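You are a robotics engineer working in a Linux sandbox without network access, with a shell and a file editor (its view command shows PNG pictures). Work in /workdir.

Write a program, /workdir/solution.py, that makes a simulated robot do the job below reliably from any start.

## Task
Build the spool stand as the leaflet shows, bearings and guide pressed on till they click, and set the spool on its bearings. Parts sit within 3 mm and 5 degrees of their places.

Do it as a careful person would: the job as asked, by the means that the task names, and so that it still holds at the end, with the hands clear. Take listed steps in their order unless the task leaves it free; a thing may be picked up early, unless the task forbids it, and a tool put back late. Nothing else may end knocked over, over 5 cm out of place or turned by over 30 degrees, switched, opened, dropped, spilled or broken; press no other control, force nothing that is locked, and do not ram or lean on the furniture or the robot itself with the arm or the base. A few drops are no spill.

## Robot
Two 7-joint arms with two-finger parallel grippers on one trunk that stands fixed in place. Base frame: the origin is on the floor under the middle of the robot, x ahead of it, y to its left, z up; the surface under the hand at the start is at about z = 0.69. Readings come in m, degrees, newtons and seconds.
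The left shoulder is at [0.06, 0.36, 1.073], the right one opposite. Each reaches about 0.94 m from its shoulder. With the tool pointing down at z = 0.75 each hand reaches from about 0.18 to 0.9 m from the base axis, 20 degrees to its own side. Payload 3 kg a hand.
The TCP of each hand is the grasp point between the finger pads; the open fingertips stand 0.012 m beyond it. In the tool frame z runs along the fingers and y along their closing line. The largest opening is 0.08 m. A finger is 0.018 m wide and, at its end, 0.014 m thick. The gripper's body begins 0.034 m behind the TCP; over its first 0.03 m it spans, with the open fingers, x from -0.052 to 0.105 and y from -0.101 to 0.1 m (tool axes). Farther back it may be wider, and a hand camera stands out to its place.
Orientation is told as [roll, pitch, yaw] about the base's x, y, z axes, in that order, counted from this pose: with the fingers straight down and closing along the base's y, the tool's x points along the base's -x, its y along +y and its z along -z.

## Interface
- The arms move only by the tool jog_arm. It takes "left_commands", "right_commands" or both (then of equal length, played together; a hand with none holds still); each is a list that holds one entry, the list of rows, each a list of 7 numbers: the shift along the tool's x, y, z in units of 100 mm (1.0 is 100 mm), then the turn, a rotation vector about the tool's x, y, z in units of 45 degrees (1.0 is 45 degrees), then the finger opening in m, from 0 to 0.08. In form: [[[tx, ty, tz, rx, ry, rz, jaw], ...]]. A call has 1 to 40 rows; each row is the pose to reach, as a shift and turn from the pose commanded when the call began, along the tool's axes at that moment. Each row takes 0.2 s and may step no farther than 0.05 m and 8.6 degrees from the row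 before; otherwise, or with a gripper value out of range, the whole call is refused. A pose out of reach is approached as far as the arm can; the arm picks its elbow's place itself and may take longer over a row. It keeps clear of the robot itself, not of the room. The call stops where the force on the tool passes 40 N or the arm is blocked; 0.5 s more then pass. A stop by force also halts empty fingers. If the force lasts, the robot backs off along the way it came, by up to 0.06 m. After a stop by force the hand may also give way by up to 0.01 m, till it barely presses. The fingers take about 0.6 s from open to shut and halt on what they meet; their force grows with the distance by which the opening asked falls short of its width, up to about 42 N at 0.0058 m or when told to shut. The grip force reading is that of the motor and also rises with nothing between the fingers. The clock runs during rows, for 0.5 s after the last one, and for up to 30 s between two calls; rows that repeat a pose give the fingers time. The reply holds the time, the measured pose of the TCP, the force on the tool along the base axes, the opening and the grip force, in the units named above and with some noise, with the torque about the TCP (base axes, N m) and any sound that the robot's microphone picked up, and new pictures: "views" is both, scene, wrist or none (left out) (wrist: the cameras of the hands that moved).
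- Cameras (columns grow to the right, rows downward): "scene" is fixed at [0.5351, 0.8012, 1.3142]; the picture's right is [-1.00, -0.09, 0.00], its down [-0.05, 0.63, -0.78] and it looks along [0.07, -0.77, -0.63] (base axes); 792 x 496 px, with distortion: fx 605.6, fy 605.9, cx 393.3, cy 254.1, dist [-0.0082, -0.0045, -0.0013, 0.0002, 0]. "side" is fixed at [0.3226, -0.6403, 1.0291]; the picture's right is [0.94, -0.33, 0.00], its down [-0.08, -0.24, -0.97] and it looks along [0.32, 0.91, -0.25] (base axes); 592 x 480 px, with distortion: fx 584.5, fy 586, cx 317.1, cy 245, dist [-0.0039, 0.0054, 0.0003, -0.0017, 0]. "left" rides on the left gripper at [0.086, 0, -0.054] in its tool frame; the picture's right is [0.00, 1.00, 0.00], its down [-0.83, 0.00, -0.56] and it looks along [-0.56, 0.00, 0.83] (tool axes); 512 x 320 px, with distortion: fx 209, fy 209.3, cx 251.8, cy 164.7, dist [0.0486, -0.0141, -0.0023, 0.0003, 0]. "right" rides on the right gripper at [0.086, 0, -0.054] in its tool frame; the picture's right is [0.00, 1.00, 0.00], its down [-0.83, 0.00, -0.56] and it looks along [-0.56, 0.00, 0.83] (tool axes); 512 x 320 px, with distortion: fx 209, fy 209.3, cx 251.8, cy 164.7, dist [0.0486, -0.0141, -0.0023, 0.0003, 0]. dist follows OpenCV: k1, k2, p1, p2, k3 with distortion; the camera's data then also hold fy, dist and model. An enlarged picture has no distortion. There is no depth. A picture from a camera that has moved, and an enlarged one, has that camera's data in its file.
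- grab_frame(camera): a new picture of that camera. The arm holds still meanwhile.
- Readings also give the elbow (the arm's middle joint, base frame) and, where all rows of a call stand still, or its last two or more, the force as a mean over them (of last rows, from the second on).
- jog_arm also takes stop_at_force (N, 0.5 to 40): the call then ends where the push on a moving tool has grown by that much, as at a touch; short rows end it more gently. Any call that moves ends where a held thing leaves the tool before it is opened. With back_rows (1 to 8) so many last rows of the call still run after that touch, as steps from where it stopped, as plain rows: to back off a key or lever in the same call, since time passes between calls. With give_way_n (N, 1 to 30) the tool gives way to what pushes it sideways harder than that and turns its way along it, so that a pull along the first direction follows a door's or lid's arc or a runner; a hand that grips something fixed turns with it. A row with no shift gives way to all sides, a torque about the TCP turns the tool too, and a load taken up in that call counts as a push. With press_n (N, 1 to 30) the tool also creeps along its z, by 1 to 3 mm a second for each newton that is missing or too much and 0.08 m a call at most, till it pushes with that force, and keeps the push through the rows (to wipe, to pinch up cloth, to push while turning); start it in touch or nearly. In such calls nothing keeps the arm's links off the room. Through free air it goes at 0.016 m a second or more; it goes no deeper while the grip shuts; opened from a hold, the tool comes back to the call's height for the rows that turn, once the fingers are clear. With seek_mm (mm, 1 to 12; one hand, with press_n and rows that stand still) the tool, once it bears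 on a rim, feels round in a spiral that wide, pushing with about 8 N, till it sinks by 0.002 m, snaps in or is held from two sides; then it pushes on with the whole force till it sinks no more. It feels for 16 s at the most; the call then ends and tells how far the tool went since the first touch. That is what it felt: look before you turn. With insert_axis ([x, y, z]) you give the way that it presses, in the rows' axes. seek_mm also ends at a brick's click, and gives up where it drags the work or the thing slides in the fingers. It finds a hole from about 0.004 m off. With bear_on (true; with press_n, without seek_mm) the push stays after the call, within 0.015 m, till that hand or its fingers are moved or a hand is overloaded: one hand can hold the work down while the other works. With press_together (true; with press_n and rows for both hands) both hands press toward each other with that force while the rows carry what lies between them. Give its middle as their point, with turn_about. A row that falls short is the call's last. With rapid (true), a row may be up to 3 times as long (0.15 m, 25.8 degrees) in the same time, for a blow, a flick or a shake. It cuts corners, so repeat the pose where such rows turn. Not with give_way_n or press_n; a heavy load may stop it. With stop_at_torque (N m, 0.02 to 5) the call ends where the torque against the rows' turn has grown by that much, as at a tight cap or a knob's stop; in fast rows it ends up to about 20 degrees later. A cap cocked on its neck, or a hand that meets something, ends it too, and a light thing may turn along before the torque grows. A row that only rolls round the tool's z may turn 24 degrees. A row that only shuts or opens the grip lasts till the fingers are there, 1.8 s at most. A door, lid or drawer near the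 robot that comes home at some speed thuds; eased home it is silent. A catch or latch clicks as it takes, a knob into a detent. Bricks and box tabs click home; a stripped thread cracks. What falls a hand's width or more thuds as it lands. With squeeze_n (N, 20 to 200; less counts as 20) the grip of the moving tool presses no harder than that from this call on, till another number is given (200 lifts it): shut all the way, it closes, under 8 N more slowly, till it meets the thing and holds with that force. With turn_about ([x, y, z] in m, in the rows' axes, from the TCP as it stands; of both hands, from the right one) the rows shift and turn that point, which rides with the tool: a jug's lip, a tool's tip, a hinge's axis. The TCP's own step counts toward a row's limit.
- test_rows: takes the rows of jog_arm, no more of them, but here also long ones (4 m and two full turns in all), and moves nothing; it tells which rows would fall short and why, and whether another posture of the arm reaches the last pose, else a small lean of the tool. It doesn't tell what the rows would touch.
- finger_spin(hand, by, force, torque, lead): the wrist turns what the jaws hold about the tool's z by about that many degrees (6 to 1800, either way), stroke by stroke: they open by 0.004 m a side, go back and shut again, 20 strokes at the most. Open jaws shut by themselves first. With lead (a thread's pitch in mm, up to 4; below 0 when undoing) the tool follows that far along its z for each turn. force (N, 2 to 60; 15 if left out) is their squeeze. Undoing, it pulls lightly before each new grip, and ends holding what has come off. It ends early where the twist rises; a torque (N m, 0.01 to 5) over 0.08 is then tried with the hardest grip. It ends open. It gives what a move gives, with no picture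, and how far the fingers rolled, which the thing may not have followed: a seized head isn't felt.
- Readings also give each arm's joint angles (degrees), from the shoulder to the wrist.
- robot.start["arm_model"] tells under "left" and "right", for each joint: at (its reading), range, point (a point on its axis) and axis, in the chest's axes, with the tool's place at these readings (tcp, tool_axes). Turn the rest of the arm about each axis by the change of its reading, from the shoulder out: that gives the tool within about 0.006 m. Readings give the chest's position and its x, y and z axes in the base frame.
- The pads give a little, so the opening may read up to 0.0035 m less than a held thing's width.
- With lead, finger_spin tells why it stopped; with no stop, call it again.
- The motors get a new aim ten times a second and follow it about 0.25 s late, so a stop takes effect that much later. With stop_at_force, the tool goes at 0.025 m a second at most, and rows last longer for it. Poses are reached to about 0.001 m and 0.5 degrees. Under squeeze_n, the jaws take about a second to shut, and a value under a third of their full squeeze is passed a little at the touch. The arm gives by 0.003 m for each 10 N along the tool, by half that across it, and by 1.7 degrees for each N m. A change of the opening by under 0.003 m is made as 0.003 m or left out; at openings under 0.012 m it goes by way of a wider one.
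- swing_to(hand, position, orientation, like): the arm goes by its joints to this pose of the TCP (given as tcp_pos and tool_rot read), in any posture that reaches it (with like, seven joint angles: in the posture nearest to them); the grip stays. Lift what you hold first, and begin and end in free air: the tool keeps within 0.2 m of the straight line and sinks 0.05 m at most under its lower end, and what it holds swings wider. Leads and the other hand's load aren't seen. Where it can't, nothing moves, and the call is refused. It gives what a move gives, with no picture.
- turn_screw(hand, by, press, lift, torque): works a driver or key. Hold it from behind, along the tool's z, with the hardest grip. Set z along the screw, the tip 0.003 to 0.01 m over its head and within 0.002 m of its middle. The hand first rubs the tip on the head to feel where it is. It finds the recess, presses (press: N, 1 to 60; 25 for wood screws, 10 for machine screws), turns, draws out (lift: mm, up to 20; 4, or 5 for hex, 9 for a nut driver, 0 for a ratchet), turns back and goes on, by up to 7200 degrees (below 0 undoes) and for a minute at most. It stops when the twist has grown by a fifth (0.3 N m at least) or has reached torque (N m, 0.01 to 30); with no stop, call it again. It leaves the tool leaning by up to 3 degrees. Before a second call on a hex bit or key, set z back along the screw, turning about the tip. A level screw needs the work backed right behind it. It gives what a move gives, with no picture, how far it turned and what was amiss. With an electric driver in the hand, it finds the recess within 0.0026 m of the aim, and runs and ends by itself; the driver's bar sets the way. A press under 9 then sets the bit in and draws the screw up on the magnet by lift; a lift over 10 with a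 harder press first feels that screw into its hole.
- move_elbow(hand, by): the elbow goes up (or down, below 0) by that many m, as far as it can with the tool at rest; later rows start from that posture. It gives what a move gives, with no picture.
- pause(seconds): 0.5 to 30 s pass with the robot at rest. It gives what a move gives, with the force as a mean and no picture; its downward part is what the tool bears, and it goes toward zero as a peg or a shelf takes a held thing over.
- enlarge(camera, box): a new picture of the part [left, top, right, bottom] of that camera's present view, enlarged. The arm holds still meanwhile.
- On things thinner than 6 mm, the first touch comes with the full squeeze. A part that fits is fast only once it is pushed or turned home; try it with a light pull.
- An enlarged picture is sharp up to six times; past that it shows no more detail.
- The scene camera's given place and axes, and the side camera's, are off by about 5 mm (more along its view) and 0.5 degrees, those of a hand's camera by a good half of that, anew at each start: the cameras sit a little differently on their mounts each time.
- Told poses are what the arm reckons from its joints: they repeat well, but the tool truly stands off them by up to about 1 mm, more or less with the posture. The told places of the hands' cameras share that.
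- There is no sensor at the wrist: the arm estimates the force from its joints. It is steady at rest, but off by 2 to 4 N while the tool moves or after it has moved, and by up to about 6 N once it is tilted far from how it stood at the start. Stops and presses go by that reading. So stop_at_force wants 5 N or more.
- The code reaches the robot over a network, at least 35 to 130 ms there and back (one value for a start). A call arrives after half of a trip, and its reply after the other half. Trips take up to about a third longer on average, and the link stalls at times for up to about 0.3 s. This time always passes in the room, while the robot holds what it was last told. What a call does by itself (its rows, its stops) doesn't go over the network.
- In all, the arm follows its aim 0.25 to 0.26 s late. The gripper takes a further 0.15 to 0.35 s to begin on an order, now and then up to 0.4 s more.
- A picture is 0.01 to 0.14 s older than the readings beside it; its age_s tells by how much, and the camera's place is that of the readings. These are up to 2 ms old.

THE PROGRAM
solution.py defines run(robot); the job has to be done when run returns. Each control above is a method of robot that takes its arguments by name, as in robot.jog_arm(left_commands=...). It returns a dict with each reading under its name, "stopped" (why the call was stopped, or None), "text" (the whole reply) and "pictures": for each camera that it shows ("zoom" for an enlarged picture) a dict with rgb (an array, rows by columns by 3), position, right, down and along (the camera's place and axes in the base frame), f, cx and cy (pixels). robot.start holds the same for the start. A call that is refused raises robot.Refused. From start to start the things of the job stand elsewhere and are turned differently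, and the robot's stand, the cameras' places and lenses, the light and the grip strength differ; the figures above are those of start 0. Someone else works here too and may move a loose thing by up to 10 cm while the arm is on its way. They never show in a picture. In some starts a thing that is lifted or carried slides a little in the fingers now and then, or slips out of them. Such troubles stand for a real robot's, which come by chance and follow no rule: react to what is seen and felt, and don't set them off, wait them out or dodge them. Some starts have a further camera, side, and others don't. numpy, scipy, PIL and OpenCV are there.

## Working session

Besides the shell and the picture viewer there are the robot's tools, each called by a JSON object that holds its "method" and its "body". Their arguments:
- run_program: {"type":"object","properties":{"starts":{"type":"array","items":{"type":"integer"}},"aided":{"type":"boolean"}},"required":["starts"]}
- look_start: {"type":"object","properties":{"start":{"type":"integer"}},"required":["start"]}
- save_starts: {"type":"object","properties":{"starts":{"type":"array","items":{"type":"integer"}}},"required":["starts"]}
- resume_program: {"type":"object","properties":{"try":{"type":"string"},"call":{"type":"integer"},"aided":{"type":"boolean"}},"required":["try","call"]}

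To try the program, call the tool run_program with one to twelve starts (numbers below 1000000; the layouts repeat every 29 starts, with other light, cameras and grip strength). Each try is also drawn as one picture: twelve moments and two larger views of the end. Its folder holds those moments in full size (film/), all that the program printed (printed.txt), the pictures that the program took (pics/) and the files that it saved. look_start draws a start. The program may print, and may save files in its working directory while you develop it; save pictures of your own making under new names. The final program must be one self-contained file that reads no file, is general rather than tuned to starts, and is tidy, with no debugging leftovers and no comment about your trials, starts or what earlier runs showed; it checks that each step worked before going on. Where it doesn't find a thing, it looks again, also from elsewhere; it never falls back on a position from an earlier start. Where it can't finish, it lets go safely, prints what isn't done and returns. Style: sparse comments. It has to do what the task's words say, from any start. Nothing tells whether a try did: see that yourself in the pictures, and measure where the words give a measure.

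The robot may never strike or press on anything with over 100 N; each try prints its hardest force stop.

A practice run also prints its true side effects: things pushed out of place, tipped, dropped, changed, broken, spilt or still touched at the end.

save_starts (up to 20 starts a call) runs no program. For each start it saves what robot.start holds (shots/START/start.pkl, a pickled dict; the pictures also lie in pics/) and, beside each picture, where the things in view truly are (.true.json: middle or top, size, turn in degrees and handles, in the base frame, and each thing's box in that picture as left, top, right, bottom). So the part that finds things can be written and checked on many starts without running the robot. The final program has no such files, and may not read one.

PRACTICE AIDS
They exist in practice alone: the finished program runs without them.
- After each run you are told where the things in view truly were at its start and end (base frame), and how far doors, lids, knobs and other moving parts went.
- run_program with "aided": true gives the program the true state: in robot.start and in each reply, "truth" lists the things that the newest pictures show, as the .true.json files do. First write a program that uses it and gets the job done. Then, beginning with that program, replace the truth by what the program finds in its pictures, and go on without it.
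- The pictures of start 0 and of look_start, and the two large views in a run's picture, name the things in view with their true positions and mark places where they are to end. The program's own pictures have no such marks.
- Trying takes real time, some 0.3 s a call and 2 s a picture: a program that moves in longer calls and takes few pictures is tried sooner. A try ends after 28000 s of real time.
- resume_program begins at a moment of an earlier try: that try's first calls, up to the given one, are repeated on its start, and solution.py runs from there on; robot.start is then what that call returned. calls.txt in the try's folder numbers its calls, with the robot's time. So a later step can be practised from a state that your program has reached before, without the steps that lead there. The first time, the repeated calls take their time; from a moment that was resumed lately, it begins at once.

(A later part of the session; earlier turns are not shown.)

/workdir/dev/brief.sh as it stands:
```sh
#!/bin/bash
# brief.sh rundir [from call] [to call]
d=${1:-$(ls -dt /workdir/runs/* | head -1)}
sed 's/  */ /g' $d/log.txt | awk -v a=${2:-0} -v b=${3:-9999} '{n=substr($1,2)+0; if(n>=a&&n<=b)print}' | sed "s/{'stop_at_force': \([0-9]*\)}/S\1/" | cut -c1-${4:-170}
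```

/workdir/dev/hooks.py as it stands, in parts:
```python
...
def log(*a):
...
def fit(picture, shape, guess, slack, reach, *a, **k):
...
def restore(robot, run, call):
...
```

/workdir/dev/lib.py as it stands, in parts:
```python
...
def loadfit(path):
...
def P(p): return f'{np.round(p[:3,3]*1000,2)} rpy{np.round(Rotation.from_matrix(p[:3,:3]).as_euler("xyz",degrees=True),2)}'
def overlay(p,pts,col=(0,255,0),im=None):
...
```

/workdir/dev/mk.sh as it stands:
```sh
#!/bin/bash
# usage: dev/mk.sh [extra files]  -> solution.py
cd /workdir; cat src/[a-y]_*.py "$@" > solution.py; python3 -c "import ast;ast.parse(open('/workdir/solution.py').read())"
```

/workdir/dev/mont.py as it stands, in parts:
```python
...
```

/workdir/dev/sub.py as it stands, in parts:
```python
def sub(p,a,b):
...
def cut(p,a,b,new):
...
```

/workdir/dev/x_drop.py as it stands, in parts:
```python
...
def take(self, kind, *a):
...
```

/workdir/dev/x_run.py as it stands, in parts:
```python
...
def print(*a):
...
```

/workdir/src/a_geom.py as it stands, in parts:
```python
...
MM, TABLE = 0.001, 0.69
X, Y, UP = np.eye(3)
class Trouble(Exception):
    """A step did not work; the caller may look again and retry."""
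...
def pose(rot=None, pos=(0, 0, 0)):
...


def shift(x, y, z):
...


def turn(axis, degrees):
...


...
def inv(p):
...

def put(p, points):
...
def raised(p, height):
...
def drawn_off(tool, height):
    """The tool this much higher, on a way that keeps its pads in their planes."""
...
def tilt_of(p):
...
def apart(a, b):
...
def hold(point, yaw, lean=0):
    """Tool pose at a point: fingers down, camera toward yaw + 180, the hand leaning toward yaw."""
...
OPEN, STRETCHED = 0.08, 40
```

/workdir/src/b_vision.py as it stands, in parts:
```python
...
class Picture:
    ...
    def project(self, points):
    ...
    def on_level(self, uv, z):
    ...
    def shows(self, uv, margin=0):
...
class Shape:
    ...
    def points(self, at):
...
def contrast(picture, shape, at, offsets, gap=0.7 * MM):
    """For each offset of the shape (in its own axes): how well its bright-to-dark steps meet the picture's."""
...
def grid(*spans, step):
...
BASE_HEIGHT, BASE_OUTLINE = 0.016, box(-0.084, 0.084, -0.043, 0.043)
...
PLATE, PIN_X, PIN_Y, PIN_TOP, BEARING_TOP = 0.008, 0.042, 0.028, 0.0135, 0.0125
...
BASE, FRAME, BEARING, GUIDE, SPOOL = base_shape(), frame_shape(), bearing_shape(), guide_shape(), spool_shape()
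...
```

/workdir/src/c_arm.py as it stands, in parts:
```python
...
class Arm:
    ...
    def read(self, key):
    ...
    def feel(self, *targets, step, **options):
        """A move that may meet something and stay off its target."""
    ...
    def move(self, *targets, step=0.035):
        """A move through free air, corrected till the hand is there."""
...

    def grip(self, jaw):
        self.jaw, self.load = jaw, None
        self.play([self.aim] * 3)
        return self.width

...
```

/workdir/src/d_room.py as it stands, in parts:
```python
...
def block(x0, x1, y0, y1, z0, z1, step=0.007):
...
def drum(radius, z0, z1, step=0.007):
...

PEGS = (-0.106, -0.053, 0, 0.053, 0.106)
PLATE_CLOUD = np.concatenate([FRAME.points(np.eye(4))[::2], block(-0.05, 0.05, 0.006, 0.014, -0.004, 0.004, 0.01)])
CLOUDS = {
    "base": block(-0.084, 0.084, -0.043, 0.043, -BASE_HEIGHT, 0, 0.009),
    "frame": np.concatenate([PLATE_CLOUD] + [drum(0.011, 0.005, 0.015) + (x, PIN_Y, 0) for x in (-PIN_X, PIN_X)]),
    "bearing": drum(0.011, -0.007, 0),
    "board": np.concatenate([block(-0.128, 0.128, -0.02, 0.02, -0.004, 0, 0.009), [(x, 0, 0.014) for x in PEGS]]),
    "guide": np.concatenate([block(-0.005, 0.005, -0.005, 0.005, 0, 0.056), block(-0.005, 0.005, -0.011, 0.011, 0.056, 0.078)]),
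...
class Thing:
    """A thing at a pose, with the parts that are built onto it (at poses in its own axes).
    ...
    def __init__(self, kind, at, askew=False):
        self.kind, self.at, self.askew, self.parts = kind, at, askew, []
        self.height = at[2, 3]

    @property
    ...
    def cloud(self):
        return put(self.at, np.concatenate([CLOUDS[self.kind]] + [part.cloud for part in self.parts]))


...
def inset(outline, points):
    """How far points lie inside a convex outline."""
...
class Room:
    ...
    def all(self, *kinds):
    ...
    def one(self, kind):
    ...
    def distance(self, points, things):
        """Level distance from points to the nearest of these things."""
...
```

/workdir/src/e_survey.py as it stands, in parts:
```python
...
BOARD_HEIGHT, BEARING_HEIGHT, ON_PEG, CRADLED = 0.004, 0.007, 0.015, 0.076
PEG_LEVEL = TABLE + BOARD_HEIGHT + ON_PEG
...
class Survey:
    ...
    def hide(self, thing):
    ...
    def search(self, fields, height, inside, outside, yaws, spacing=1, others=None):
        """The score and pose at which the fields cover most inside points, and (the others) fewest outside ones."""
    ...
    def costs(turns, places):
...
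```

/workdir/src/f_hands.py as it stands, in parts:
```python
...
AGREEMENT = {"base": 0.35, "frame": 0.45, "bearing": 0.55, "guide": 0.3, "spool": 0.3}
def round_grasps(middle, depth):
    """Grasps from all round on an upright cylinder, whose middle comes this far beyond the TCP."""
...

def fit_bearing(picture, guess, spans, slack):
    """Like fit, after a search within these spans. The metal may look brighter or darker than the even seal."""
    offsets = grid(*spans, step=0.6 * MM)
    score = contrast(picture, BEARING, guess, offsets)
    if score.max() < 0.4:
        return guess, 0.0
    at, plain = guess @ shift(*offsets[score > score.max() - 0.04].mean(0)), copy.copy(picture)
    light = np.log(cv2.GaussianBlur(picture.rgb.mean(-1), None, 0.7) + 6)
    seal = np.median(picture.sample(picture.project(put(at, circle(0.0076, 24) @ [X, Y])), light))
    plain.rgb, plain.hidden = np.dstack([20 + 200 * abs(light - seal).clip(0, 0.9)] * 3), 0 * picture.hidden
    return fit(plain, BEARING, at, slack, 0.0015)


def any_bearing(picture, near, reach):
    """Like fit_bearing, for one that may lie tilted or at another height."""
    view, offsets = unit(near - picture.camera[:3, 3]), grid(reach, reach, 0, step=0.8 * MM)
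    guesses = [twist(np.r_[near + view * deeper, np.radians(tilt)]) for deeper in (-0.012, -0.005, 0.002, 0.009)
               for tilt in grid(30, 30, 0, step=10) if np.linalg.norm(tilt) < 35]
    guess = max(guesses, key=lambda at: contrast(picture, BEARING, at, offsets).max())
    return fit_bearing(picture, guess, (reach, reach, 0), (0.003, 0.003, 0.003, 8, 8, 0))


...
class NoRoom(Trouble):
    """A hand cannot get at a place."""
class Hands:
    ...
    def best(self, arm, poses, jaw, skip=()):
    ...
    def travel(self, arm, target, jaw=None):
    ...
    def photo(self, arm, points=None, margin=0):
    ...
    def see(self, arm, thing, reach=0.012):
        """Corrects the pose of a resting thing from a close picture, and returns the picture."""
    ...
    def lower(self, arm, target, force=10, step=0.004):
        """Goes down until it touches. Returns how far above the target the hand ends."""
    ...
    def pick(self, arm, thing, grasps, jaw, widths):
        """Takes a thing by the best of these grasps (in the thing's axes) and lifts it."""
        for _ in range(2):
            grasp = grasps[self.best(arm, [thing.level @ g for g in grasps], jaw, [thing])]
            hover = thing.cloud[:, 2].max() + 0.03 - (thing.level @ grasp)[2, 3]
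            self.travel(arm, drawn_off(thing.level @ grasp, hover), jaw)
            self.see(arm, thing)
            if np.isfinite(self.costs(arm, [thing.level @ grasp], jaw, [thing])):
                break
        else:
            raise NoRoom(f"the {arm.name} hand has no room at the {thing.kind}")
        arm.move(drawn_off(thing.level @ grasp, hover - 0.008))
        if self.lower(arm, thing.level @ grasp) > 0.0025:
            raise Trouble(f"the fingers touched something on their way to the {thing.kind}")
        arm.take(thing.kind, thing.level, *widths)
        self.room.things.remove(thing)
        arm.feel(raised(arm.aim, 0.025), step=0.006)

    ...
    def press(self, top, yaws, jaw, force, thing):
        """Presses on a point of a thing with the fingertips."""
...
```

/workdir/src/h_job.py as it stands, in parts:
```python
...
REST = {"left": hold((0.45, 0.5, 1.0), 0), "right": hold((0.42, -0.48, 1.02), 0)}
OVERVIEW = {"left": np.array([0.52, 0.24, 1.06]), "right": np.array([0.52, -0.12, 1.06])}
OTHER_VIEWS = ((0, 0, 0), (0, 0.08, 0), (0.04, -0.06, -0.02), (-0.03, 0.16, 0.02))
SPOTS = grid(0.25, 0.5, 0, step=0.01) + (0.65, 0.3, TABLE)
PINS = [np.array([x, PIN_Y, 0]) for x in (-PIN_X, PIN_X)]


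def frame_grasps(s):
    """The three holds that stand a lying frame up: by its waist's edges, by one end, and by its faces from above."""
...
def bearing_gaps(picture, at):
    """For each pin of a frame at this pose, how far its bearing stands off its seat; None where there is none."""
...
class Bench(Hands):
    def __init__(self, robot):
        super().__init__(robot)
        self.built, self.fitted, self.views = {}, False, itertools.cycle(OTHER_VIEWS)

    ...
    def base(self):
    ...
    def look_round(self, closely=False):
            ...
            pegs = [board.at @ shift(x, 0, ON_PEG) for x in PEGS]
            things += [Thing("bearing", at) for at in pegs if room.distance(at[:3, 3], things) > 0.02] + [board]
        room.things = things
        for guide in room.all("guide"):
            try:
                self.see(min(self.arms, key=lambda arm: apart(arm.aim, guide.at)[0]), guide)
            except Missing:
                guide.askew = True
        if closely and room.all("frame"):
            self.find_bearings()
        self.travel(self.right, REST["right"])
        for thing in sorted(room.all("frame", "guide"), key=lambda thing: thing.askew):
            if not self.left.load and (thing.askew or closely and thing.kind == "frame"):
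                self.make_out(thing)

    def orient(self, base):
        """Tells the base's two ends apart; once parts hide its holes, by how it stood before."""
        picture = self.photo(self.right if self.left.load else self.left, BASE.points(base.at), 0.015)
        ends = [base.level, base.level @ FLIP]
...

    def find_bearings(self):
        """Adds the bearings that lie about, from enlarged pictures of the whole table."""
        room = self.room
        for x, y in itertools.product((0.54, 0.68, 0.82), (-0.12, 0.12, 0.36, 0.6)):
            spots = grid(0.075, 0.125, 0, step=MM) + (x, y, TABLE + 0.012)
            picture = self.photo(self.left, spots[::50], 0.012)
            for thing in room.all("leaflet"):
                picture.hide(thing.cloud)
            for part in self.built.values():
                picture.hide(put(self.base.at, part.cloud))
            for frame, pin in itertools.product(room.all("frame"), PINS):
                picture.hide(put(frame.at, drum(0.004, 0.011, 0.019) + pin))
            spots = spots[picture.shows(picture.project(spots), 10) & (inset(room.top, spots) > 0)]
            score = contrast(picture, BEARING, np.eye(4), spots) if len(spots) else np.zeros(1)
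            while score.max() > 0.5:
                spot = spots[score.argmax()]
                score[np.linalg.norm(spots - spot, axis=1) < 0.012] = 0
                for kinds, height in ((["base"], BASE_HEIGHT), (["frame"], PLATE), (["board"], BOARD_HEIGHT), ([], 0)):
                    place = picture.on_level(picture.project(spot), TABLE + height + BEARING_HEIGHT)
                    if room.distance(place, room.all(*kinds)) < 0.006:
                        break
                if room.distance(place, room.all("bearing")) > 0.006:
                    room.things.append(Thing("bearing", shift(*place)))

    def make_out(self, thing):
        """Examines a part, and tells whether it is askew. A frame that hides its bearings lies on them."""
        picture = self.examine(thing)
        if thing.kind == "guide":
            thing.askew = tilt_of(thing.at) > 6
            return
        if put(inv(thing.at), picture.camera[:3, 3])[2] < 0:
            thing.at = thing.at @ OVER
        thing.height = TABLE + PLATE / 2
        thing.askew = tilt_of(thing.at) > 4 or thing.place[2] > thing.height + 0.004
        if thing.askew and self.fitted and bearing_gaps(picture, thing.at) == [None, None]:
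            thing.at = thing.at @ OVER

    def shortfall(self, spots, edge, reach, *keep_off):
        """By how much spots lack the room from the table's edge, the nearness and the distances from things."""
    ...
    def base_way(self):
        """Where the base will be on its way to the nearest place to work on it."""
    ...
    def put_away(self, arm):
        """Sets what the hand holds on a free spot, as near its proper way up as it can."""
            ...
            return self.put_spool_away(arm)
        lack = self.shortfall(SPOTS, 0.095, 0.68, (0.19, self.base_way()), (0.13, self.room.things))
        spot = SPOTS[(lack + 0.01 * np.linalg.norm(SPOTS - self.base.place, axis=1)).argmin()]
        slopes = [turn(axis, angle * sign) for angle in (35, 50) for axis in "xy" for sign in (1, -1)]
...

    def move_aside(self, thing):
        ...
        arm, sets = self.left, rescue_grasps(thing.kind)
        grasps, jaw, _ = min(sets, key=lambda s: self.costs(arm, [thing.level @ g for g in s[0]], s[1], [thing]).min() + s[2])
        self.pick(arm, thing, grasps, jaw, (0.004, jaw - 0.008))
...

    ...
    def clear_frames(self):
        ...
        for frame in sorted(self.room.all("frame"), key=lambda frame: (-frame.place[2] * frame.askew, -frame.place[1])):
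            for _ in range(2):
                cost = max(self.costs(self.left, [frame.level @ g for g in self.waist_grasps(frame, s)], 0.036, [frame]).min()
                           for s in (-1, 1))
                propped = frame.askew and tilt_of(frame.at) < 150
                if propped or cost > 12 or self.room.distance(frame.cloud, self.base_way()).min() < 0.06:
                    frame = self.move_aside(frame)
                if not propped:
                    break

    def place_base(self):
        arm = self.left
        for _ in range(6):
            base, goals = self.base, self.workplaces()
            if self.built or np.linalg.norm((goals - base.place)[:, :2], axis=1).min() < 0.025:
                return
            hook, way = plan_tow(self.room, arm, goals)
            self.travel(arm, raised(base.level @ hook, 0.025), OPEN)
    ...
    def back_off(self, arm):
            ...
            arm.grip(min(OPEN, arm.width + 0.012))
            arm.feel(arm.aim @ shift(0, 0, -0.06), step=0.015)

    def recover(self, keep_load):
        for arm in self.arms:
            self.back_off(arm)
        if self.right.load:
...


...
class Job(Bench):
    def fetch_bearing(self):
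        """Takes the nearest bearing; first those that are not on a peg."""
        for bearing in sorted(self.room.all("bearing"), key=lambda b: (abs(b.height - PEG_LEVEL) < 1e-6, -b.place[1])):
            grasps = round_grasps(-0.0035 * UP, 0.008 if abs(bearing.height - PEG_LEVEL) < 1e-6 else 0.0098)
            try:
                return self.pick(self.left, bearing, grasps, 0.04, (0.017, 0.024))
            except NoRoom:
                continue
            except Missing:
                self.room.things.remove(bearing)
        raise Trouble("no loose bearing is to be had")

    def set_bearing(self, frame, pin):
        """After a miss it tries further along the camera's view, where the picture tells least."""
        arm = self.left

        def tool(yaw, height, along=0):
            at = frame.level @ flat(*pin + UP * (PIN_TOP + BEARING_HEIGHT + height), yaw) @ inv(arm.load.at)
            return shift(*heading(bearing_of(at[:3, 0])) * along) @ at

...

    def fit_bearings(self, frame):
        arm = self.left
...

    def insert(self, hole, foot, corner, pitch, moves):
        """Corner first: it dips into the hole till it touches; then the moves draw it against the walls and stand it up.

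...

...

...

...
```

```bash
cd /workdir; for r in $(ls runs); do if [ -f runs/$r/printed.txt ]; then s=$(grep -h -E 'slipped|not where|does not sit' runs/$r/printed.txt | head -3 | cut -c1-70 | tr '\n' ';'); n=$(wc -l < runs/$r/calls.txt); echo "$r $n $s"; fi; done | awk '$2>250 || NF>2' | cut -c1-200
```

```text
020_start1 19     raise Missing(f"the {thing.kind} is not where it was");<run_path>.Missing: the frame is not where it was;
024_start1 280 the first frame: the frame slipped out of the left hand;
025_start0 226 the second frame: the bearing does not sit as it should in the left ha;
026_start0 291 
026_start1 232 the first frame: the frame slipped out of the left hand;the second frame: the bearing slipped out of the left hand;the second frame: the frame slipped out of the left hand;
027_start2 323 
027_start3 236 the first frame: the frame is not where it was;
027_start4 323 the second frame: the frame is not where it was;
027_start5 288 
027_start6 283 the first frame: the frame slipped out of the left hand;
027_start7 269 the first frame: the bearing slipped out of the left hand;the first frame: the frame slipped out of the left hand;
027_start8 314 the second frame: the frame slipped out of the left hand;the spool: the base is not where it was;
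027_start9 270 
028_start6 400 the first frame: the frame is not where it was;the first frame: the bearing slipped out of the left hand;the first frame: the frame slipped out of the left hand;
028_start7 407 the spool: the spool does not sit as it should in the left hand;the spool: the spool slipped out of the left hand;
029_start7 287 
030_start7 463 the spool: the spool is not where it was;the spool: the spool is not where it was;the spool: the spool is not where it was;
031_start7 343 
032_start10 861 the first frame: the frame slipped out of the left hand;the first frame: the bearing slipped out of the left hand;the second frame: the bearing slipped out of the left hand;
032_start11 561 the first frame: the frame slipped out of the left hand;
032_start12 486 the first frame: the frame slipped out of the left hand;
033_start13 463 the first frame: the bearing does not sit as it should in the left han;
033_start14 671 the first frame: the frame slipped out of the left hand;the first frame: the frame slipped out of the left hand;
033_start15 377 
034_start14 502 
bash: runs/006_start16/calls.txt: No such file or directory
```

```bash
cd /workdir; dev/brief.sh runs/033_start15 196 250 230 | cut -c1-230 | head -70
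```

```text
[196] jog l t=457.8 [665.6 -66.9 738.7] [ 0.2 0.4 -80.9] F [ 1.5 1.6 -1.7] w 0.0398 q [ 14 71 -37] 
[197] !! pick the bearing is not where it was
[197] >> pick left bearing 0.04 
[198] jog l t=461.7 [ 659.8 -119.9 738.3] [ 0. 0.4 -81.2] F [-0.5 0.3 -1.4] w 0.0398 q [ 14 57 -35] 
[199] !! pick the bearing is not where it was
[199] >> pick left bearing 0.04 
[200] jog l t=469.7 [ 653.7 -172.3 738.6] [ -0.1 30. 143.9] F [ 1.4 -1.7 -0.5] w 0.0398 q [ 20 72 -135] 
[201] fit76 None share 0.95 [ 656.91 -176.46 709. ] rpy[ 0. 0. -96.] moved [0.07 0.03 0. ] [0. 0. 0.]
[202] jog l t=471.1 [ 655.9 -175.8 730.1] [ -0.1 30. 143.9] F [ 0.9 -0.8 1.1] w 0.0398 q [ 20 70 -135] 
[202] >> lower left 
[203] jog l t=473.0 [ 656.3 -175.8 713.5] [ -0.1 30. 143.9] F [ 0.6 -1.3 -0.1] w 0.0398 q [ 20 68 -135] S10 
[203] << lower -0.8
[204] jog l t=474.6 [ 656.3 -175.9 713.5] [ -0.1 30. 143.9] F [ 0.6 -1.3 0. ] w 0.0211 q [ 20 68 -135] 
[205] jog l t=476.4 [ 656.2 -176.1 738.3] [ -0.1 30. 143.9] F [ 1.8 -1.2 -1.1] w 0.0211 q [ 21 71 -136] 
[205] >> set_bearing frame 
[206] jog l t=478.1 [ 649.4 -103.8 733.3] [ 1.3 28.6 147.3] F [ 2. -1.6 0.1] w 0.0211 q [ 16 85 -129] 
[207] jog l t=483.6 [653.3 250.1 735.1] [ 5.5 27.1 171.9] F [ 2.6 -0.3 1.3] w 0.0371 q [ -23 114 -109] 
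[207] FORCED DROP bearing [653.3 250.1 735.1] rpy[174.5 -27.1 -8.1]
[207] !! set_bearing forced drop of the bearing
[207] !! fit_bearings forced drop of the bearing
[207] !! fetch_frame forced drop of the bearing
[207] !! build_side forced drop of the bearing
[207] PRINT the first frame: forced drop of the bearing
[207] >> recover False
[208] jog l t=485.2 [653.3 250. 735.1] [ 5.5 27.1 171.9] F [ 2.5 -0.4 1.3] w 0.0491 q [ -23 114 -109] 
[209] jog l t=487.1 [627.2 260.3 789.1] [ 5.5 27.2 171.9] F [ 1.5 -0.4 -0.4] w 0.0491 q [ -24 122 -107] 
[209] off [0.7 0.4 1.4] 0.2
[210] jog r t=489.1 [ 420.4 -480.1 1019. ] [0. 0.1 0.2] F [ 0.8 -0.8 -0.7] w 0.0796 q [-13 153 -13] 
[210] >> look_round
[211] jog l t=490.9 [627.4 258.8 901.1] [ 5.6 27.2 172. ] F [ 1.2 -0.8 0.4] w 0.0491 q [-37 111 -58] 
[211] off [ 0.9 -1.1 1.1] 0.1
[212] jog l t=497.9 [566.2 248.2 943.7] [ 25.2 3.9 -72.5] F [ 1.6 -1.1 -1.6] w 0.08 q [-57 110 111] left hand out of reach, approached as far as the arm can: row 30 (row 30: joint 5, 6 at its end (1 is at the shoulder); short by 0
[213] jog l t=498.7 [564.9 247.8 944.3] [ 25.3 3.4 -72. ] F [ 1.3 -1.1 -1.7] w 0.08 q [-57 110 111] left hand out of reach, approached as far as the arm can: row 1 (row 1: joint 5, 6 at its end (1 is at the shoulder); short by 0.0
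[213] off [ 44.9 7.8 -115.7] 76.5
[214] jog l t=499.6 [563.4 248.3 946.5] [ 25.4 2.9 -71. ] F [-0.1 -0.6 -0.4] w 0.08 q [-58 110 112] left hand out of reach, approached as far as the arm can: row 1 (row 1: joint 5, 6 at its end (1 is at the shoulder); short by 0.0
[214] off [ 43.4 8.3 -113.5] 75.5
[215] jog l t=500.4 [562.4 248.1 948.6] [ 25.4 2.4 -70.5] F [ 3. -0.2 -0.4] w 0.08 q [-58 111 113] left hand out of reach, approached as far as the arm can: row 1 (row 1: joint 5, 6 at its end (1 is at the shoulder); short by 0.00
[215] off [ 42.4 8.1 -111.4] 74.9
[215] !! look_round the left arm fell short
[215] !! recover the left arm fell short
[215] PRINT the first frame: the left arm fell short
[215] >> recover False
[216] jog l t=501.6 [562.5 248. 948.5] [ 25.4 2.4 -70.5] F [ 3. -0.3 -0.4] w 0.08 q [-58 111 113] 
[217] jog l t=502.5 [558.7 247.2 956.5] [ 25.9 1.9 -70.4] F [ 1.6 0. -1. ] w 0.08 q [-60 111 113] left hand out of reach, approached as far as the arm can: row 1 (row 1: joint 5, 6 at its end (1 is at the shoulder); short by 0.006
[217] off [ 19.8 9.8 -46.3] 0.7
[218] jog r t=504.5 [ 420.5 -480.1 1019. ] [0. 0.1 0.2] F [0.6 0.9 0.2] w 0.0796 q [-13 153 -13] 
[218] >> look_round
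[219] jog l t=512.6 [ 539.6 329.4 1013.1] [-0.3 -0.4 0. ] F [ 0.6 0.5 -2.2] w 0.08 q [-29 136 7] 
[219] off [ 19.6 9.4 -46.9] 0.5
[220] jog l t=514.0 [ 519.6 320.2 1059.6] [ 0.1 -0.2 0. ] F [ 0.5 0.3 -1.1] w 0.08 q [-26 135 11] 
[221] jog r t=520.7 [ 518.4 -40. 1059. ] [0. 0.3 0. ] F [-0.3 -1. -1.6] w 0.0796 q [ 19 116 35] 
[221] off [-1.6 -0. -1. ] 0.3
[222] jog r t=521.9 [ 520.6 -39.8 1059.8] [ 0.2 -0.2 0. ] F [-0.3 -0.2 -1.5] w 0.0796 q [ 19 117 35] 
[224] fit77 purple share 0.00 [ 740. -224. 766.] rpy[ 0. 0. -30.] moved [0. 0. 0.] [0. 0. 0.]
[224] fit78 purple share 0.27 [ 734.89 -216.74 766. ] rpy[ 0. 0. -28.75] moved [-8.05 3.73 0. ] [0. 0. 1.25]
[224] fit79 blue share 0.85 [738.72 246.34 706. ] rpy[ 0. 0. 17.48] moved [-1.66 -1.27 0. ] [0. 0. 2.48]
[224] fit80 blue share 1.00 [738.8 246.36 706. ] rpy[ 0. 0. -162.5] moved [1.58 1.27 0. ] [0. 0. 2.5]
[224] fit81 blue share 0.85 [736.34 245.57 706. ] rpy[ 0. 0. 17.41] moved [-4.16 -1.4 0. ] [0. 0. 2.41]
[224] fit82 blue share 1.00 [736.34 245.57 706. ] rpy[ 0. 0. -162.58] moved [4.17 1.4 0. ] [0. 0. 2.42]
[225] fit83 blue share 0.99 [739.9 246.93 706. ] rpy[ 0. 0. -162.38] moved [-1.22 -0.21 0. ] [0. 0. 0.12]
[225] fit84 blue share 0.84 [739.9 246.93 706. ] rpy[ 0. 0. 17.62] moved [1.23 0.22 0. ] [0. 0. 0.12]
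[225] fit85 orange share 0.91 [677.07 565.17 694. ] rpy[ 0. 0. -74.8] moved [ 0.49 -1.27 0. ] [0. 0. 3.2]
[225] fit86 orange share 1.00 [676.01 566.31 694. ] rpy[ 0. 0. -75.23] moved [-0.84 -2.08 0. ] [0. 0. 2.77]
[225] fit87 orange share 0.93 [609.58 728.34 694. ] rpy[ 0. 0. -60.21] moved [3.42 0.61 0. ] [ 0. 0. -0.21]
[225] fit88 orange share 0.00 [607.34 731. 694. ] rpy[ 0. 0. -60.] moved [0. 0. 0.] [0. 0. 0.]
[226] fit89 teal share 0.48 [ 649.8 -229.51 694. ] rpy[ -0.26 -0.31 -95.21] moved [-2.67 1.52 0. ] [-0.25 -0.31 0.79]
[226] >> find_bearings
[239] jog r t=539.8 [ 421.9 -480.2 1019.3] [-0.2 -0.2 0.2] F [ 0. 0.4 -0.8] w 0.0796 q [-12 153 -13] 
[239] off [ 1.9 -0.2 -0.7] 0.3
[240] jog r t=541.0 [ 420.8 -479.8 1020.5] [0.3 0. 0.2] F [ 0.8 -0.3 -1.1] w 0.0796 q [-12 152 -13] 
```

```bash
cd /workdir; ls runs/033_start15/state*; cat dev/x_res.py; cat > dev/x_elbow.py <<'E'

def run(robot):
    j = restore(robot, '033_start15', 210)
    a = j.left
    log(a.read('joint angles'), a.read('elbow'))
    r = a.robot.move_elbow(hand='left', by=0.2); a.readings.update(r)
    log(r['text'])
    log(a.read('joint angles'), a.read('elbow'), apart(a.aim, a.pose))
    j.travel(a, hold(OVERVIEW['left'] + (0, 0.08, 0), 0), OPEN)
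    log(a.read('joint angles'), a.read('elbow'))
    r = a.robot.move_elbow(hand='left', by=0.2); a.readings.update(r)
    log(r['text'])
    r = a.robot.move_elbow(hand='left', by=0.2); a.readings.update(r)
    log(r['text'])
E
dev/mk.sh dev/hooks.py dev/x_elbow.py
```

```text
runs/033_start15/state010.pkl
runs/033_start15/state017.pkl
runs/033_start15/state028.pkl
runs/033_start15/state039.pkl
runs/033_start15/state048.pkl
runs/033_start15/state061.pkl
runs/033_start15/state070.pkl
runs/033_start15/state080.pkl
runs/033_start15/state101.pkl
runs/033_start15/state125.pkl
runs/033_start15/state127.pkl
runs/033_start15/state130.pkl
runs/033_start15/state155.pkl
runs/033_start15/state168.pkl
runs/033_start15/state178.pkl
runs/033_start15/state205.pkl
runs/033_start15/state207.pkl
runs/033_start15/state210.pkl
runs/033_start15/state215.pkl
runs/033_start15/state218.pkl
runs/033_start15/state245.pkl
runs/033_start15/state254.pkl
runs/033_start15/state257.pkl
runs/033_start15/state283.pkl
runs/033_start15/state294.pkl
runs/033_start15/state297.pkl
runs/033_start15/state324.pkl
runs/033_start15/state335.pkl
runs/033_start15/state338.pkl
runs/033_start15/state365.pkl
def run(robot):
    j = restore(robot, RES[0], RES[1])
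    steps = [("the first frame", lambda: j.build_side(1)), ("the second frame", lambda: j.build_side(-1)), ("the guide", j.plant_guide), ("the spool", j.load_spool)][RES[2]:RES[3]]
    try:
        while steps and j.attempt(*steps[0]): del steps[0]
        j.withdraw()
    except Halt: pass
```

{"method": "resume_program", "body": {"try": "033_start15", "call": 210, "aided": true}}

```text
start 15: the program ran to its end; ended at 504 s after 7 calls; force stops 0; side effects: none; picture: runs/035_start15/film.png
truly, at the start (base frame, m): stand base middle [0.809, -0.104, 0.698], turned 159.0 degrees; side frame middle [0.641, 0.193, 0.699], turned -96.0 degrees; side frame middle [0.728, 0.201, 0.699], turned -86.0 degrees; sample spool middle [0.815, -0.254, 0.766], turned -19.0 degrees; ball bearing middle [0.67, -0.018, 0.705], turned -95.0 degrees; ball bearing middle [0.665, -0.071, 0.705], turned -95.0 degrees; ball bearing middle [0.661, -0.124, 0.705], turned -95.0 degrees; ball bearing middle [0.656, -0.177, 0.705], turned -95.0 degrees; filament guide middle [0.651, -0.23, 0.733], turned -95.0 degrees; peg board middle [0.661, -0.124, 0.699], turned -95.0 degrees; spool cradle middle [0.815, -0.254, 0.698], turned -19.0 degrees
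truly, at the end (base frame, m): stand base middle [0.738, 0.245, 0.698], turned -163.0 degrees; side frame middle [0.702, 0.571, 0.699], turned -75.0 degrees; side frame middle [0.632, 0.74, 0.699], turned -60.0 degrees; sample spool middle [0.815, -0.254, 0.766], turned -19.0 degrees; ball bearing middle [0.614, 0.777, 0.703], turned -29.0 degrees; ball bearing middle [0.656, 0.705, 0.703], turned -29.0 degrees; ball bearing middle [0.694, 0.612, 0.703], turned -23.0 degrees; ball bearing middle [0.652, 0.197, 0.693], turned -76.0 degrees; filament guide middle [0.651, -0.23, 0.733], turned -95.0 degrees
truly, parts that move: spare teaching panel stop button slides from 0 (shut) to 5 (open) mm: 0 at the start, 0 to 0 on the way, 0 at the end
```

```bash
cd /workdir; grep -v -E '^(right_|chest|left_moment|left_grip|left_ft)' runs/035_start15/log.txt | cut -c1-260
```

```text
[210] [  21.5   39.2  -24.8  122.7  -71.9  -23.2 -107.9] [0.31 0.3  1.27]
[211]     mov l t=490.7 [627.  259.9 788.6] [  5.5  27.1 171.8] F [ 1.9 -1.4  0.6] w 0.0491 q [  -5  130 -142] {'hand': 'left', 'by': 0.2} left hand out of reach, approached as far as the arm can: row 1
[211] time: 490.7
left_tcp_pos: [0.627, 0.2599, 0.7886]
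left_tool_rot: [5.5, 27.1, 171.8]
left_joint angles: [5.8, 34.8, -5.0, 130.6, -42.9, -16.1, -142.7]
left_elbow: [0.307, 0.3419, 1.2859]
left hand out of reach, approached as far as the arm can: row 1
[211] [   5.8   34.8   -5.   130.6  -42.9  -16.1 -142.7] [0.31 0.34 1.29] (0.0010534442420884916, 0.3139727641023865)
[212]     jog l t=492.3 [626.8 259.3 900.6] [  5.5  27.1 171.9] F [ 1.6 -0.9 -0.9] w 0.0491 q [  30  136 -151]  
[213]     jog l t=498.7 [ 538.8  308.7 1015.7] [  7.1  -2.6 -28.8] F [ 1.   0.  -1.6] w 0.08 q [  0 139 -15]  
[214]     jog l t=501.0 [ 521.   318.7 1061.5] [0.3 0.1 0.1] F [ 1.4  1.  -1.2] w 0.08 q [  0 135   5]  
[214]       off [ 1.  -1.3  1.5] 0.3
[215]     jog l t=502.2 [ 520.3  320.  1059.8] [-0.1 -0.1 -0.4] F [ 2.1  0.8 -0.6] w 0.08 q [  0 135   4]  
[215] [  4.5 -13.9   0.4 135.8   0.3  58.    4.3] [0.06 0.36 1.4 ]
[216]     mov l t=503.1 [ 520.3  320.  1059.8] [-0.1 -0.1 -0.4] F [ 2.1  0.8 -0.7] w 0.08 q [  0 135   4] {'hand': 'left', 'by': 0.2} left hand out of reach, approached as far as the arm can: row 1
[216] time: 503.1
left_tcp_pos: [0.5203, 0.32, 1.0598]
left_tool_rot: [-0.1, -0.1, -0.4]
left_joint angles: [4.5, -13.9, 0.4, 135.8, 0.3, 58.0, 4.3]
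left_elbow: [0.064, 0.359, 1.4]
left hand out of reach, approached as far as the arm can: row 1
[217]     mov l t=504.1 [ 520.3  320.  1059.8] [-0.1 -0.1 -0.4] F [ 2.1  0.8 -0.6] w 0.08 q [  0 135   4] {'hand': 'left', 'by': 0.2} left hand out of reach, approached as far as the arm can: row 1
[217] time: 504.1
left_tcp_pos: [0.5203, 0.32, 1.0598]
left_tool_rot: [-0.1, -0.1, -0.4]
left_joint angles: [4.5, -13.9, 0.4, 135.8, 0.3, 58.0, 4.3]
left_elbow: [0.064, 0.359, 1.4]
left hand out of reach, approached as far as the arm can: row 1
```

```bash
cd /workdir/dev; cat sub.py; cat lib.py; cat > /tmp/e1.py <<'E'
from sub import *
sub('c_arm', '''    def grip(self, jaw):
''', '''    def lift_elbow(self):
        self.readings.update(self.robot.move_elbow(hand=self.name, by=0.2))
        self.aim = self.pose

    def grip(self, jaw):
''')
sub('d_room', '''PEGS = (-0.106, -0.053, 0, 0.053, 0.106)
PLATE_CLOUD = np.concatenate([FRAME.points(np.eye(4))[::2], block(-0.05, 0.05, 0.006, 0.014, -0.004, 0.004, 0.01)])
''', '''def frame_cloud(filled):
    """A frame's points, with a bearing on those of its pins that are filled."""
    plate = [FRAME.points(np.eye(4))[::2], block(-0.05, 0.05, 0.006, 0.014, -0.004, 0.004, 0.01)]
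    return np.concatenate(plate + [drum(0.011 if full else 0.004, 0.005, 0.015) + pin for pin, full in zip(PINS, filled)])


PEGS, PINS = (-0.106, -0.053, 0, 0.053, 0.106), [np.array([x, PIN_Y, 0]) for x in (-PIN_X, PIN_X)]
''')
sub('d_room', '''np.concatenate([PLATE_CLOUD] + [drum(0.011, 0.005, 0.015) + (x, PIN_Y, 0) for x in (-PIN_X, PIN_X)]),''', '''frame_cloud((True, True)),''')
sub('d_room', '''        self.height = at[2, 3]
''', '''        self.height, self.points = at[2, 3], CLOUDS[kind]
''')
sub('d_room', '''np.concatenate([CLOUDS[self.kind]] + [part''', '''np.concatenate([self.points] + [part''')
sub('h_job', '''PINS = [np.array([x, PIN_Y, 0]) for x in (-PIN_X, PIN_X)]
''', '')
sub('f_hands', '''def fit_bearing(picture''', '''def tools_for(thing, grasps, jaw):
    """Tool poses for grasps on a thing; where its pose is unsure, nearly level ones are levelled and kept off the table."""
    tools, tips = [thing.level @ grasp for grasp in grasps], grid(0.01, 0, 0, step=0.01) + (0, jaw / 2 + 0.015, 0.012)
    for k, tool in enumerate(tools if thing.askew and thing.kind != "frame" else ()):
        slope = np.degrees(np.arcsin(tool[2, 1].clip(-1, 1)))
        if abs(slope) < 8:
            tool = shift(*tool[:3, 3]) @ turn(np.cross(UP, tool[:3, 1]), slope) @ pose(tool[:3, :3])
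            tools[k] = raised(tool, np.clip(TABLE - put(tool, tips)[:, 2].min(), 0, 0.004))
    return tools


def fit_bearing(picture''')
cut('f_hands', '''        for _ in range(2):
            grasp = grasps[self.best(''', '''        self.room.things.remove(thing)''', '''        for _ in range(2):
            k = self.best(arm, tools_for(thing, grasps, jaw), jaw, [thing])
            tool = tools_for(thing, grasps, jaw)[k]
            hover = thing.cloud[:, 2].max() + 0.03 - tool[2, 3]
            self.travel(arm, drawn_off(tool, hover), jaw)
            self.see(arm, thing)
            tool = tools_for(thing, grasps, jaw)[k]
            if np.isfinite(self.costs(arm, [tool], jaw, [thing])):
                break
        else:
            raise NoRoom(f"the {arm.name} hand has no room at the {thing.kind}")
        arm.move(drawn_off(tool, hover - 0.008))
        if self.lower(arm, tool) > 0.0025:
            raise Trouble(f"the fingers touched something on their way to the {thing.kind}")
        arm.take(thing.kind, tool @ inv(grasps[k]), *widths)
''')
sub('h_job', '''self.costs(arm, [thing.level @ g for g in s[0]], s[1], [thing])''', '''self.costs(arm, tools_for(thing, *s[:2]), s[1], [thing])''')
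sub('h_job', '''            arm.feel(arm.aim @ shift(0, 0, -0.06), step=0.015)
''', '''            arm.feel(arm.aim @ shift(0, 0, -0.06), step=0.015)
        arm.lift_elbow()
''')
sub('h_job', '''        lack = self.shortfall(SPOTS, 0.095, 0.68, (0.19, self.base_way()), (0.13, self.room.things))
''', '''        room = 0.07 if load.kind == "bearing" else 0.13
        lack = self.shortfall(SPOTS, 0.095, 0.68, (1.45 * room, self.base_way()), (room, self.room.things))
''')
sub('h_job', '''        if closely and room.all("frame"):
            self.find_bearings()
        self.travel(self.right, REST["right"])
''', '''        self.travel(self.right, REST["right"])
''')
sub('h_job', '''                self.make_out(thing)

    def orient''', '''                self.make_out(thing)
        if closely and room.all("frame"):
            self.find_bearings()

    def orient''')
cut('h_job', '''    def find_bearings(self):''', '''    def make_out(self''', '''    def find_bearings(self):
        """Adds the bearings that lie about, from steep, enlarged pictures of the whole table."""
        room, arm, offset = self.room, self.left, next(self.views) * np.array([1, 0.4, 0])
        for y, x in itertools.product((0.76, 0.52, 0.28, 0.04, -0.2), (0.54, 0.68, 0.82)):
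            spots = grid(0.075, 0.125, 0, step=MM) + (x, y, TABLE + 0.012)
            spots = spots[inset(room.top, spots) > 0]
            if len(spots) < 100:
                continue
            way = (x, y, 1.0) + offset - arm.shoulder
            way[:2] *= min(1, 0.66 / np.linalg.norm(way[:2]))
            self.travel(arm, hold(arm.shoulder + way, 0), OPEN)
            picture = self.photo(arm, spots[::50], 0.012)
            for thing in room.all("leaflet"):
                picture.hide(thing.cloud)
            for part in self.built.values():
                picture.hide(put(self.base.at, part.cloud))
            for frame, pin in itertools.product(room.all("frame"), PINS):
                picture.hide(put(frame.at, drum(0.007, 0.011, 0.019) + pin))
            spots = spots[picture.shows(picture.project(spots), 10)]
            score = contrast(picture, BEARING, np.eye(4), spots) if len(spots) else np.zeros(1)
            while score.max() > 0.5:
                spot = spots[score.argmax()]
                score[np.linalg.norm(spots - spot, axis=1) < 0.012] = 0
                self.add_bearing(picture, picture.project(spot))

    def add_bearing(self, picture, pixel):
        room = self.room
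        for kinds, height in ((["base"], BASE_HEIGHT), (["frame"], PLATE), (["board"], BOARD_HEIGHT), ([], 0)):
            place = picture.on_level(pixel, TABLE + height + BEARING_HEIGHT)
            if room.distance(place, room.all(*kinds)) < 0.006:
                break
        near = {bearing: np.linalg.norm((bearing.place - place)[:2]) for bearing in room.all("bearing")}
        if min(near.values(), default=1) > 0.012:
            room.things = [thing for thing in room.things if near.get(thing, 1) > 0.021] + [Thing("bearing", shift(*place))]

''')
cut('h_job', '''    def fetch_bearing(self):''', '''    def set_bearing(self''', '''    def fetch_bearing(self):
        """Takes the nearest bearing; first those that are not on a peg."""
        def pegged(bearing):
            return abs(bearing.height - PEG_LEVEL) < 1e-6

        for bearing in sorted(self.room.all("bearing"), key=lambda b: (not b.askew, pegged(b), -b.place[1])):
            grasps = round_grasps(-0.0035 * UP, 0.008 if pegged(bearing) else 0.0098)
            if not pegged(bearing):
                grasps += [grasp @ shift(x, 0, 0) for x in (-0.0035, 0.0035) for grasp in grasps[:72]]
            try:
                return self.pick(self.left, bearing, grasps, 0.04, (0.017, 0.024))
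            except NoRoom:
                continue
            except Missing:
                self.room.things.remove(bearing)
        raise Trouble("no loose bearing is to be had")

''')
cut('h_job', '''    def fit_bearings(self, frame):''', '''    def insert(self''', '''    def check_pins(self, frame):
        """The gaps of a frame's bearings. A bearing that lies cocked on a pin is noted as a loose one."""
        arm, tools = self.left, [raised(frame.level @ frame_grasps(s)[0], 0.05) for s in (-1, 1)]
        self.travel(arm, tools[self.best(arm, tools, OPEN)], OPEN)
        picture = self.see(arm, frame)
        gaps = bearing_gaps(picture, frame.at)
        frame.points = frame_cloud([gap is not None for gap in gaps])
        for pin in (put(frame.level, pin + UP * 0.016) for pin, gap in zip(PINS, gaps) if gap is None and self.troubled):
            at, share = any_bearing(picture, pin, 0.012)
            if share > AGREEMENT["bearing"]:
                twins = [bearing for bearing in self.room.all("bearing") if apart(bearing.at, at)[0] < 0.018]
                self.room.things = [thing for thing in self.room.things if thing not in twins] + [Thing("bearing", at, askew=True)]
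        return gaps

    def fit_bearings(self, frame):
        """Each bearing is pressed at least once: one that has merely dropped onto its pin looks seated."""
        for again in range(4):
            gaps = self.check_pins(frame)
            if again and all(gap is not None and gap < 0.0012 for gap in gaps):
                return
            for pin, gap in zip(PINS, gaps):
                if gap is None:
                    self.fetch_bearing()
                    frame.points = CLOUDS["frame"]
                    self.set_bearing(frame, pin)
                if not again or gap is None or gap >= 0.0012:
                    self.press(put(frame.level, pin + UP * BEARING_TOP), range(0, 360, 30), 0.012, 34, frame)
        raise Trouble("the bearings do not go home")

''')
sub('h_job', '''self.built, self.fitted, self.views = {}, False, itertools.cycle(OTHER_VIEWS)''', '''self.built, self.fitted, self.troubled, self.views = {}, False, False, itertools.cycle(OTHER_VIEWS)''')
sub('h_job', '''    def recover(self, keep_load):
''', '''    def recover(self, keep_load):
        self.troubled = True
''')
E
python3 /tmp/e1.py || PYTHONPATH=$PYTHONPATH:. python3 /tmp/e1.py
```

```text
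def sub(p,a,b):
    p='/workdir/src/'+p; s=open(p).read(); assert a in s,(p,a); open(p,'w').write(s.replace(a,b))
def cut(p,a,b,new):
    p='/workdir/src/'+p; s=open(p).read(); i=s.index(a); j=s.index(b,i) if b else len(s); open(p,'w').write(s[:i]+new+s[j:])
import sys,pickle,glob,os
sys.path.insert(0,'/workdir/dev')
exec(''.join(open(f).read() for f in sorted(glob.glob('/workdir/src/[a-y]_*.py'))))
from mont import mont
np.set_printoptions(precision=2,suppress=True,linewidth=170)
def loadfit(path):
    ps,guess,slack,reach,at=pickle.load(open(path,'rb')); out=[]
    for d in ps:
        p=Picture.__new__(Picture); p.__dict__.update(d); p.rgb=d['rgb'].astype(np.float32); out.append(p)
    return out,guess,slack,reach,at
def P(p): return f'{np.round(p[:3,3]*1000,2)} rpy{np.round(Rotation.from_matrix(p[:3,:3]).as_euler("xyz",degrees=True),2)}'
def overlay(p,pts,col=(0,255,0),im=None):
    im=p.rgb[:,:,::-1].clip(0,255).astype(np.uint8).copy() if im is None else im
    for u in p.project(pts):
        if abs(u).max()<5000: cv2.circle(im,tuple(np.round(u).astype(int)),1,col,-1)
    return im
def loadsurvey(path):
    ps,T,rd=pickle.load(open(path,'rb')); out=[]
    for d in ps:
        p=Picture.__new__(Picture); p.__dict__.update(d); p.rgb=d['rgb'].astype(np.float32); out.append(p)
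    return out,list({(t['name'],tuple(t['centre'])):t for t in T}.values()),rd
import json
from PIL import Image
def loadpic(run,name,arm=0):
    st=pickle.load(open(sorted(glob.glob(f'/workdir/runs/{run}/state*.pkl'))[-1],'rb')); a=st['arms'][arm]
    raw=json.load(open(f'/workdir/runs/{run}/pics/{name}.json')); raw['rgb']=np.array(Image.open(f'/workdir/runs/{run}/pics/{name}.png').convert('RGB'))
    rot=Rotation.from_matrix(np.stack([raw['right'],raw['down'],raw['along']],1)).as_matrix()
    return Picture(raw,pose(rot,raw['position'])@inv(CAMERA),a['mount'],a['white'])Traceback (most recent call last):
  File "/tmp/e1.py", line 1, in <module>
    from sub import *
ModuleNotFoundError: No module named 'sub'
Traceback (most recent call last):
  File "/tmp/e1.py", line 2, in <module>
    sub('c_arm', '''    def grip(self, jaw):
    ~~~^^^^^^^^^^^^^^^^^^^^^^^^^^^^^^^^^^^^^
  File "/workdir/dev/sub.py", line 2, in sub
    p='/workdir/src/'+p; s=open(p).read(); assert a in s,(p,a); open(p,'w').write(s.replace(a,b))
                           ~~~~^^^
FileNotFoundError: [Errno 2] No such file or directory: '/workdir/src/c_arm'
```

```bash
cd /workdir/dev; cat > sub.py <<'E'
def _p(p): return '/workdir/src/'+p+('' if p.endswith('.py') else '.py')
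def sub(p,a,b):
    p=_p(p); s=open(p).read(); assert a in s,(p,a); open(p,'w').write(s.replace(a,b))
def cut(p,a,b,new):
    p=_p(p); s=open(p).read(); i=s.index(a); j=s.index(b,i) if b else len(s); open(p,'w').write(s[:i]+new+s[j:])
E
cp -r ../src /tmp/src_c7; sed -i 's|^                    frame.points = CLOUDS\["frame"\]|                    frame.points = np.concatenate([frame.points, CLOUDS["bearing"] + pin + UP * BEARING_TOP])|' /tmp/e1.py; cp /tmp/e1.py e1.py; python3 e1.py; rm e1.py
cat > t_fp.py <<'E'
from lib import *
import time,re
# false positives of any_bearing on empty pins
n=0
for run in sorted(glob.glob('/workdir/runs/0[23][2-8]_start*')):
    if not os.path.exists(run+'/log.txt'): continue
    L=open(run+'/log.txt').read().split('\n'); last=None; out=[]
    for l in L:
        m=re.search(r'fit(\d+) orange',l)
        if m: last=int(m[1])
        if '<< gaps' in l and 'None' in l and last and len(out)<2:
            try: (p,),g,s,r,at=loadfit(f'{run}/fit{last:03d}.pkl')
            except Exception as e: continue
            gaps=eval(l.split('gaps')[1]); t=time.time()
            out.append((last,[round(any_bearing(p,put(at,pin+UP*0.016),0.012)[1],2) for pin,gap in zip(PINS,gaps) if gap is None],round(time.time()-t,1)))
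    if out: print(run[-12:],out)
E
timeout 550 python3 t_fp.py
```

```text
s/028_start6 [(46, [0.0, 0.0], 5.2), (63, [0.0, 0.0], 4.5)]
s/028_start7 [(45, [0.0, 0.0], 4.5), (63, [0.0, 0.0], 4.0)]
/032_start10 [(60, [0.0, 0.0], 4.8), (116, [0.0, 0.0], 4.8)]
/032_start11 [(88, [0.0, 0.0], 4.2), (187, [0.0, 0.0], 3.4)]
/032_start12 [(60, [0.0, 0.0], 5.5), (102, [0.0, 0.0], 4.9)]
/033_start13 [(30, [0.0, 0.0], 5.2), (47, [0.0, 0.0], 3.7)]
/033_start14 [(30, [0.0, 0.0], 4.9), (49, [0.0, 0.0], 4.3)]
/033_start15 [(44, [0.0, 0.0], 4.5), (52, [0.6], 1.7)]
```

```bash
cd /workdir/dev; cat > /tmp/v.py <<'E'
import sys; sys.path.insert(0,'/workdir/dev')
from lib import *
(p,),g,s,r,at=loadfit('/workdir/runs/033_start15/fit052.pkl')
im=None
for pin in PINS:
    b,sh=any_bearing(p,put(at,pin+UP*0.016),0.012); print(sh,P(inv(at)@b),tilt_of(b)); im=overlay(p,BEARING.points(b),im=im)
print(bearing_gaps(p,at))
cv2.imwrite('/tmp/a.png',cv2.resize(im,None,fx=1.6,fy=1.6))
E
python3 /tmp/v.py
```

```text
0.8166666666666667 [-44.68  28.46  10.26] rpy[-0.4  -0.3  90.25] 0.3392509816097414
0.6 [40.87 28.78  8.73] rpy[-1.23  1.58 90.23] 1.8234297817819691
[np.float64(-0.0007102373188495603), None]
```

View /tmp/a.png

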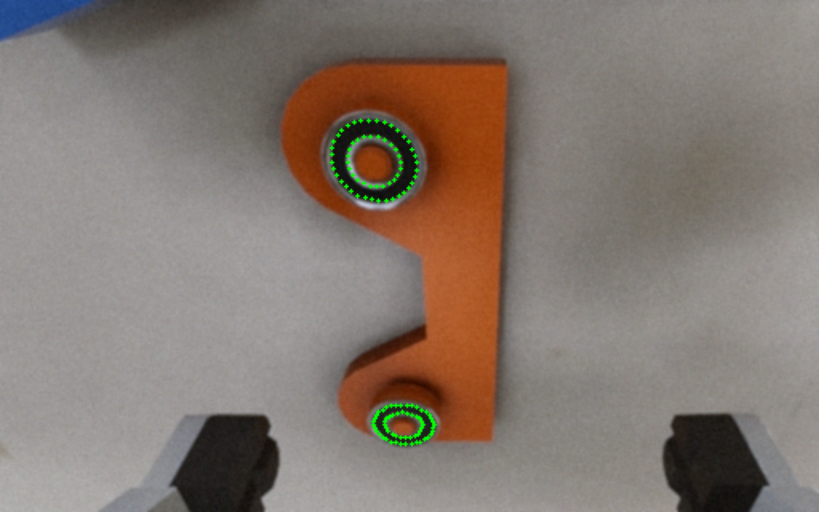

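```bash
cd /workdir/dev; cat > e1.py <<'E'
from sub import *
sub('f_hands', '''    guess = max(guesses, key=lambda at: contrast(picture, BEARING, at, offsets).max())
    return fit_bearing(picture, guess, (reach, reach, 0), (0.003, 0.003, 0.003, 8, 8, 0))
''', '''    guesses.sort(key=lambda at: -contrast(picture, BEARING, at, offsets).max())
    return max((fit_bearing(picture, at, (reach, reach, 0), (0.003, 0.003, 0.003, 8, 8, 0)) for at in guesses[:16]), key=lambda f: f[1])
''')
E
python3 e1.py; time python3 /tmp/v.py
```

```text
0.95 [-42.27  28.02  12.17] rpy[-1.24  0.   90.34] 0.9475588300553781
0.7166666666666667 [41.16 28.59  7.4 ] rpy[ 43.92 -19.62  79.9 ] 47.53623703128375
[np.float64(-0.0007102373188495603), None]
real	0m5.592s
user	0m4.993s
sys	0m0.838s
```

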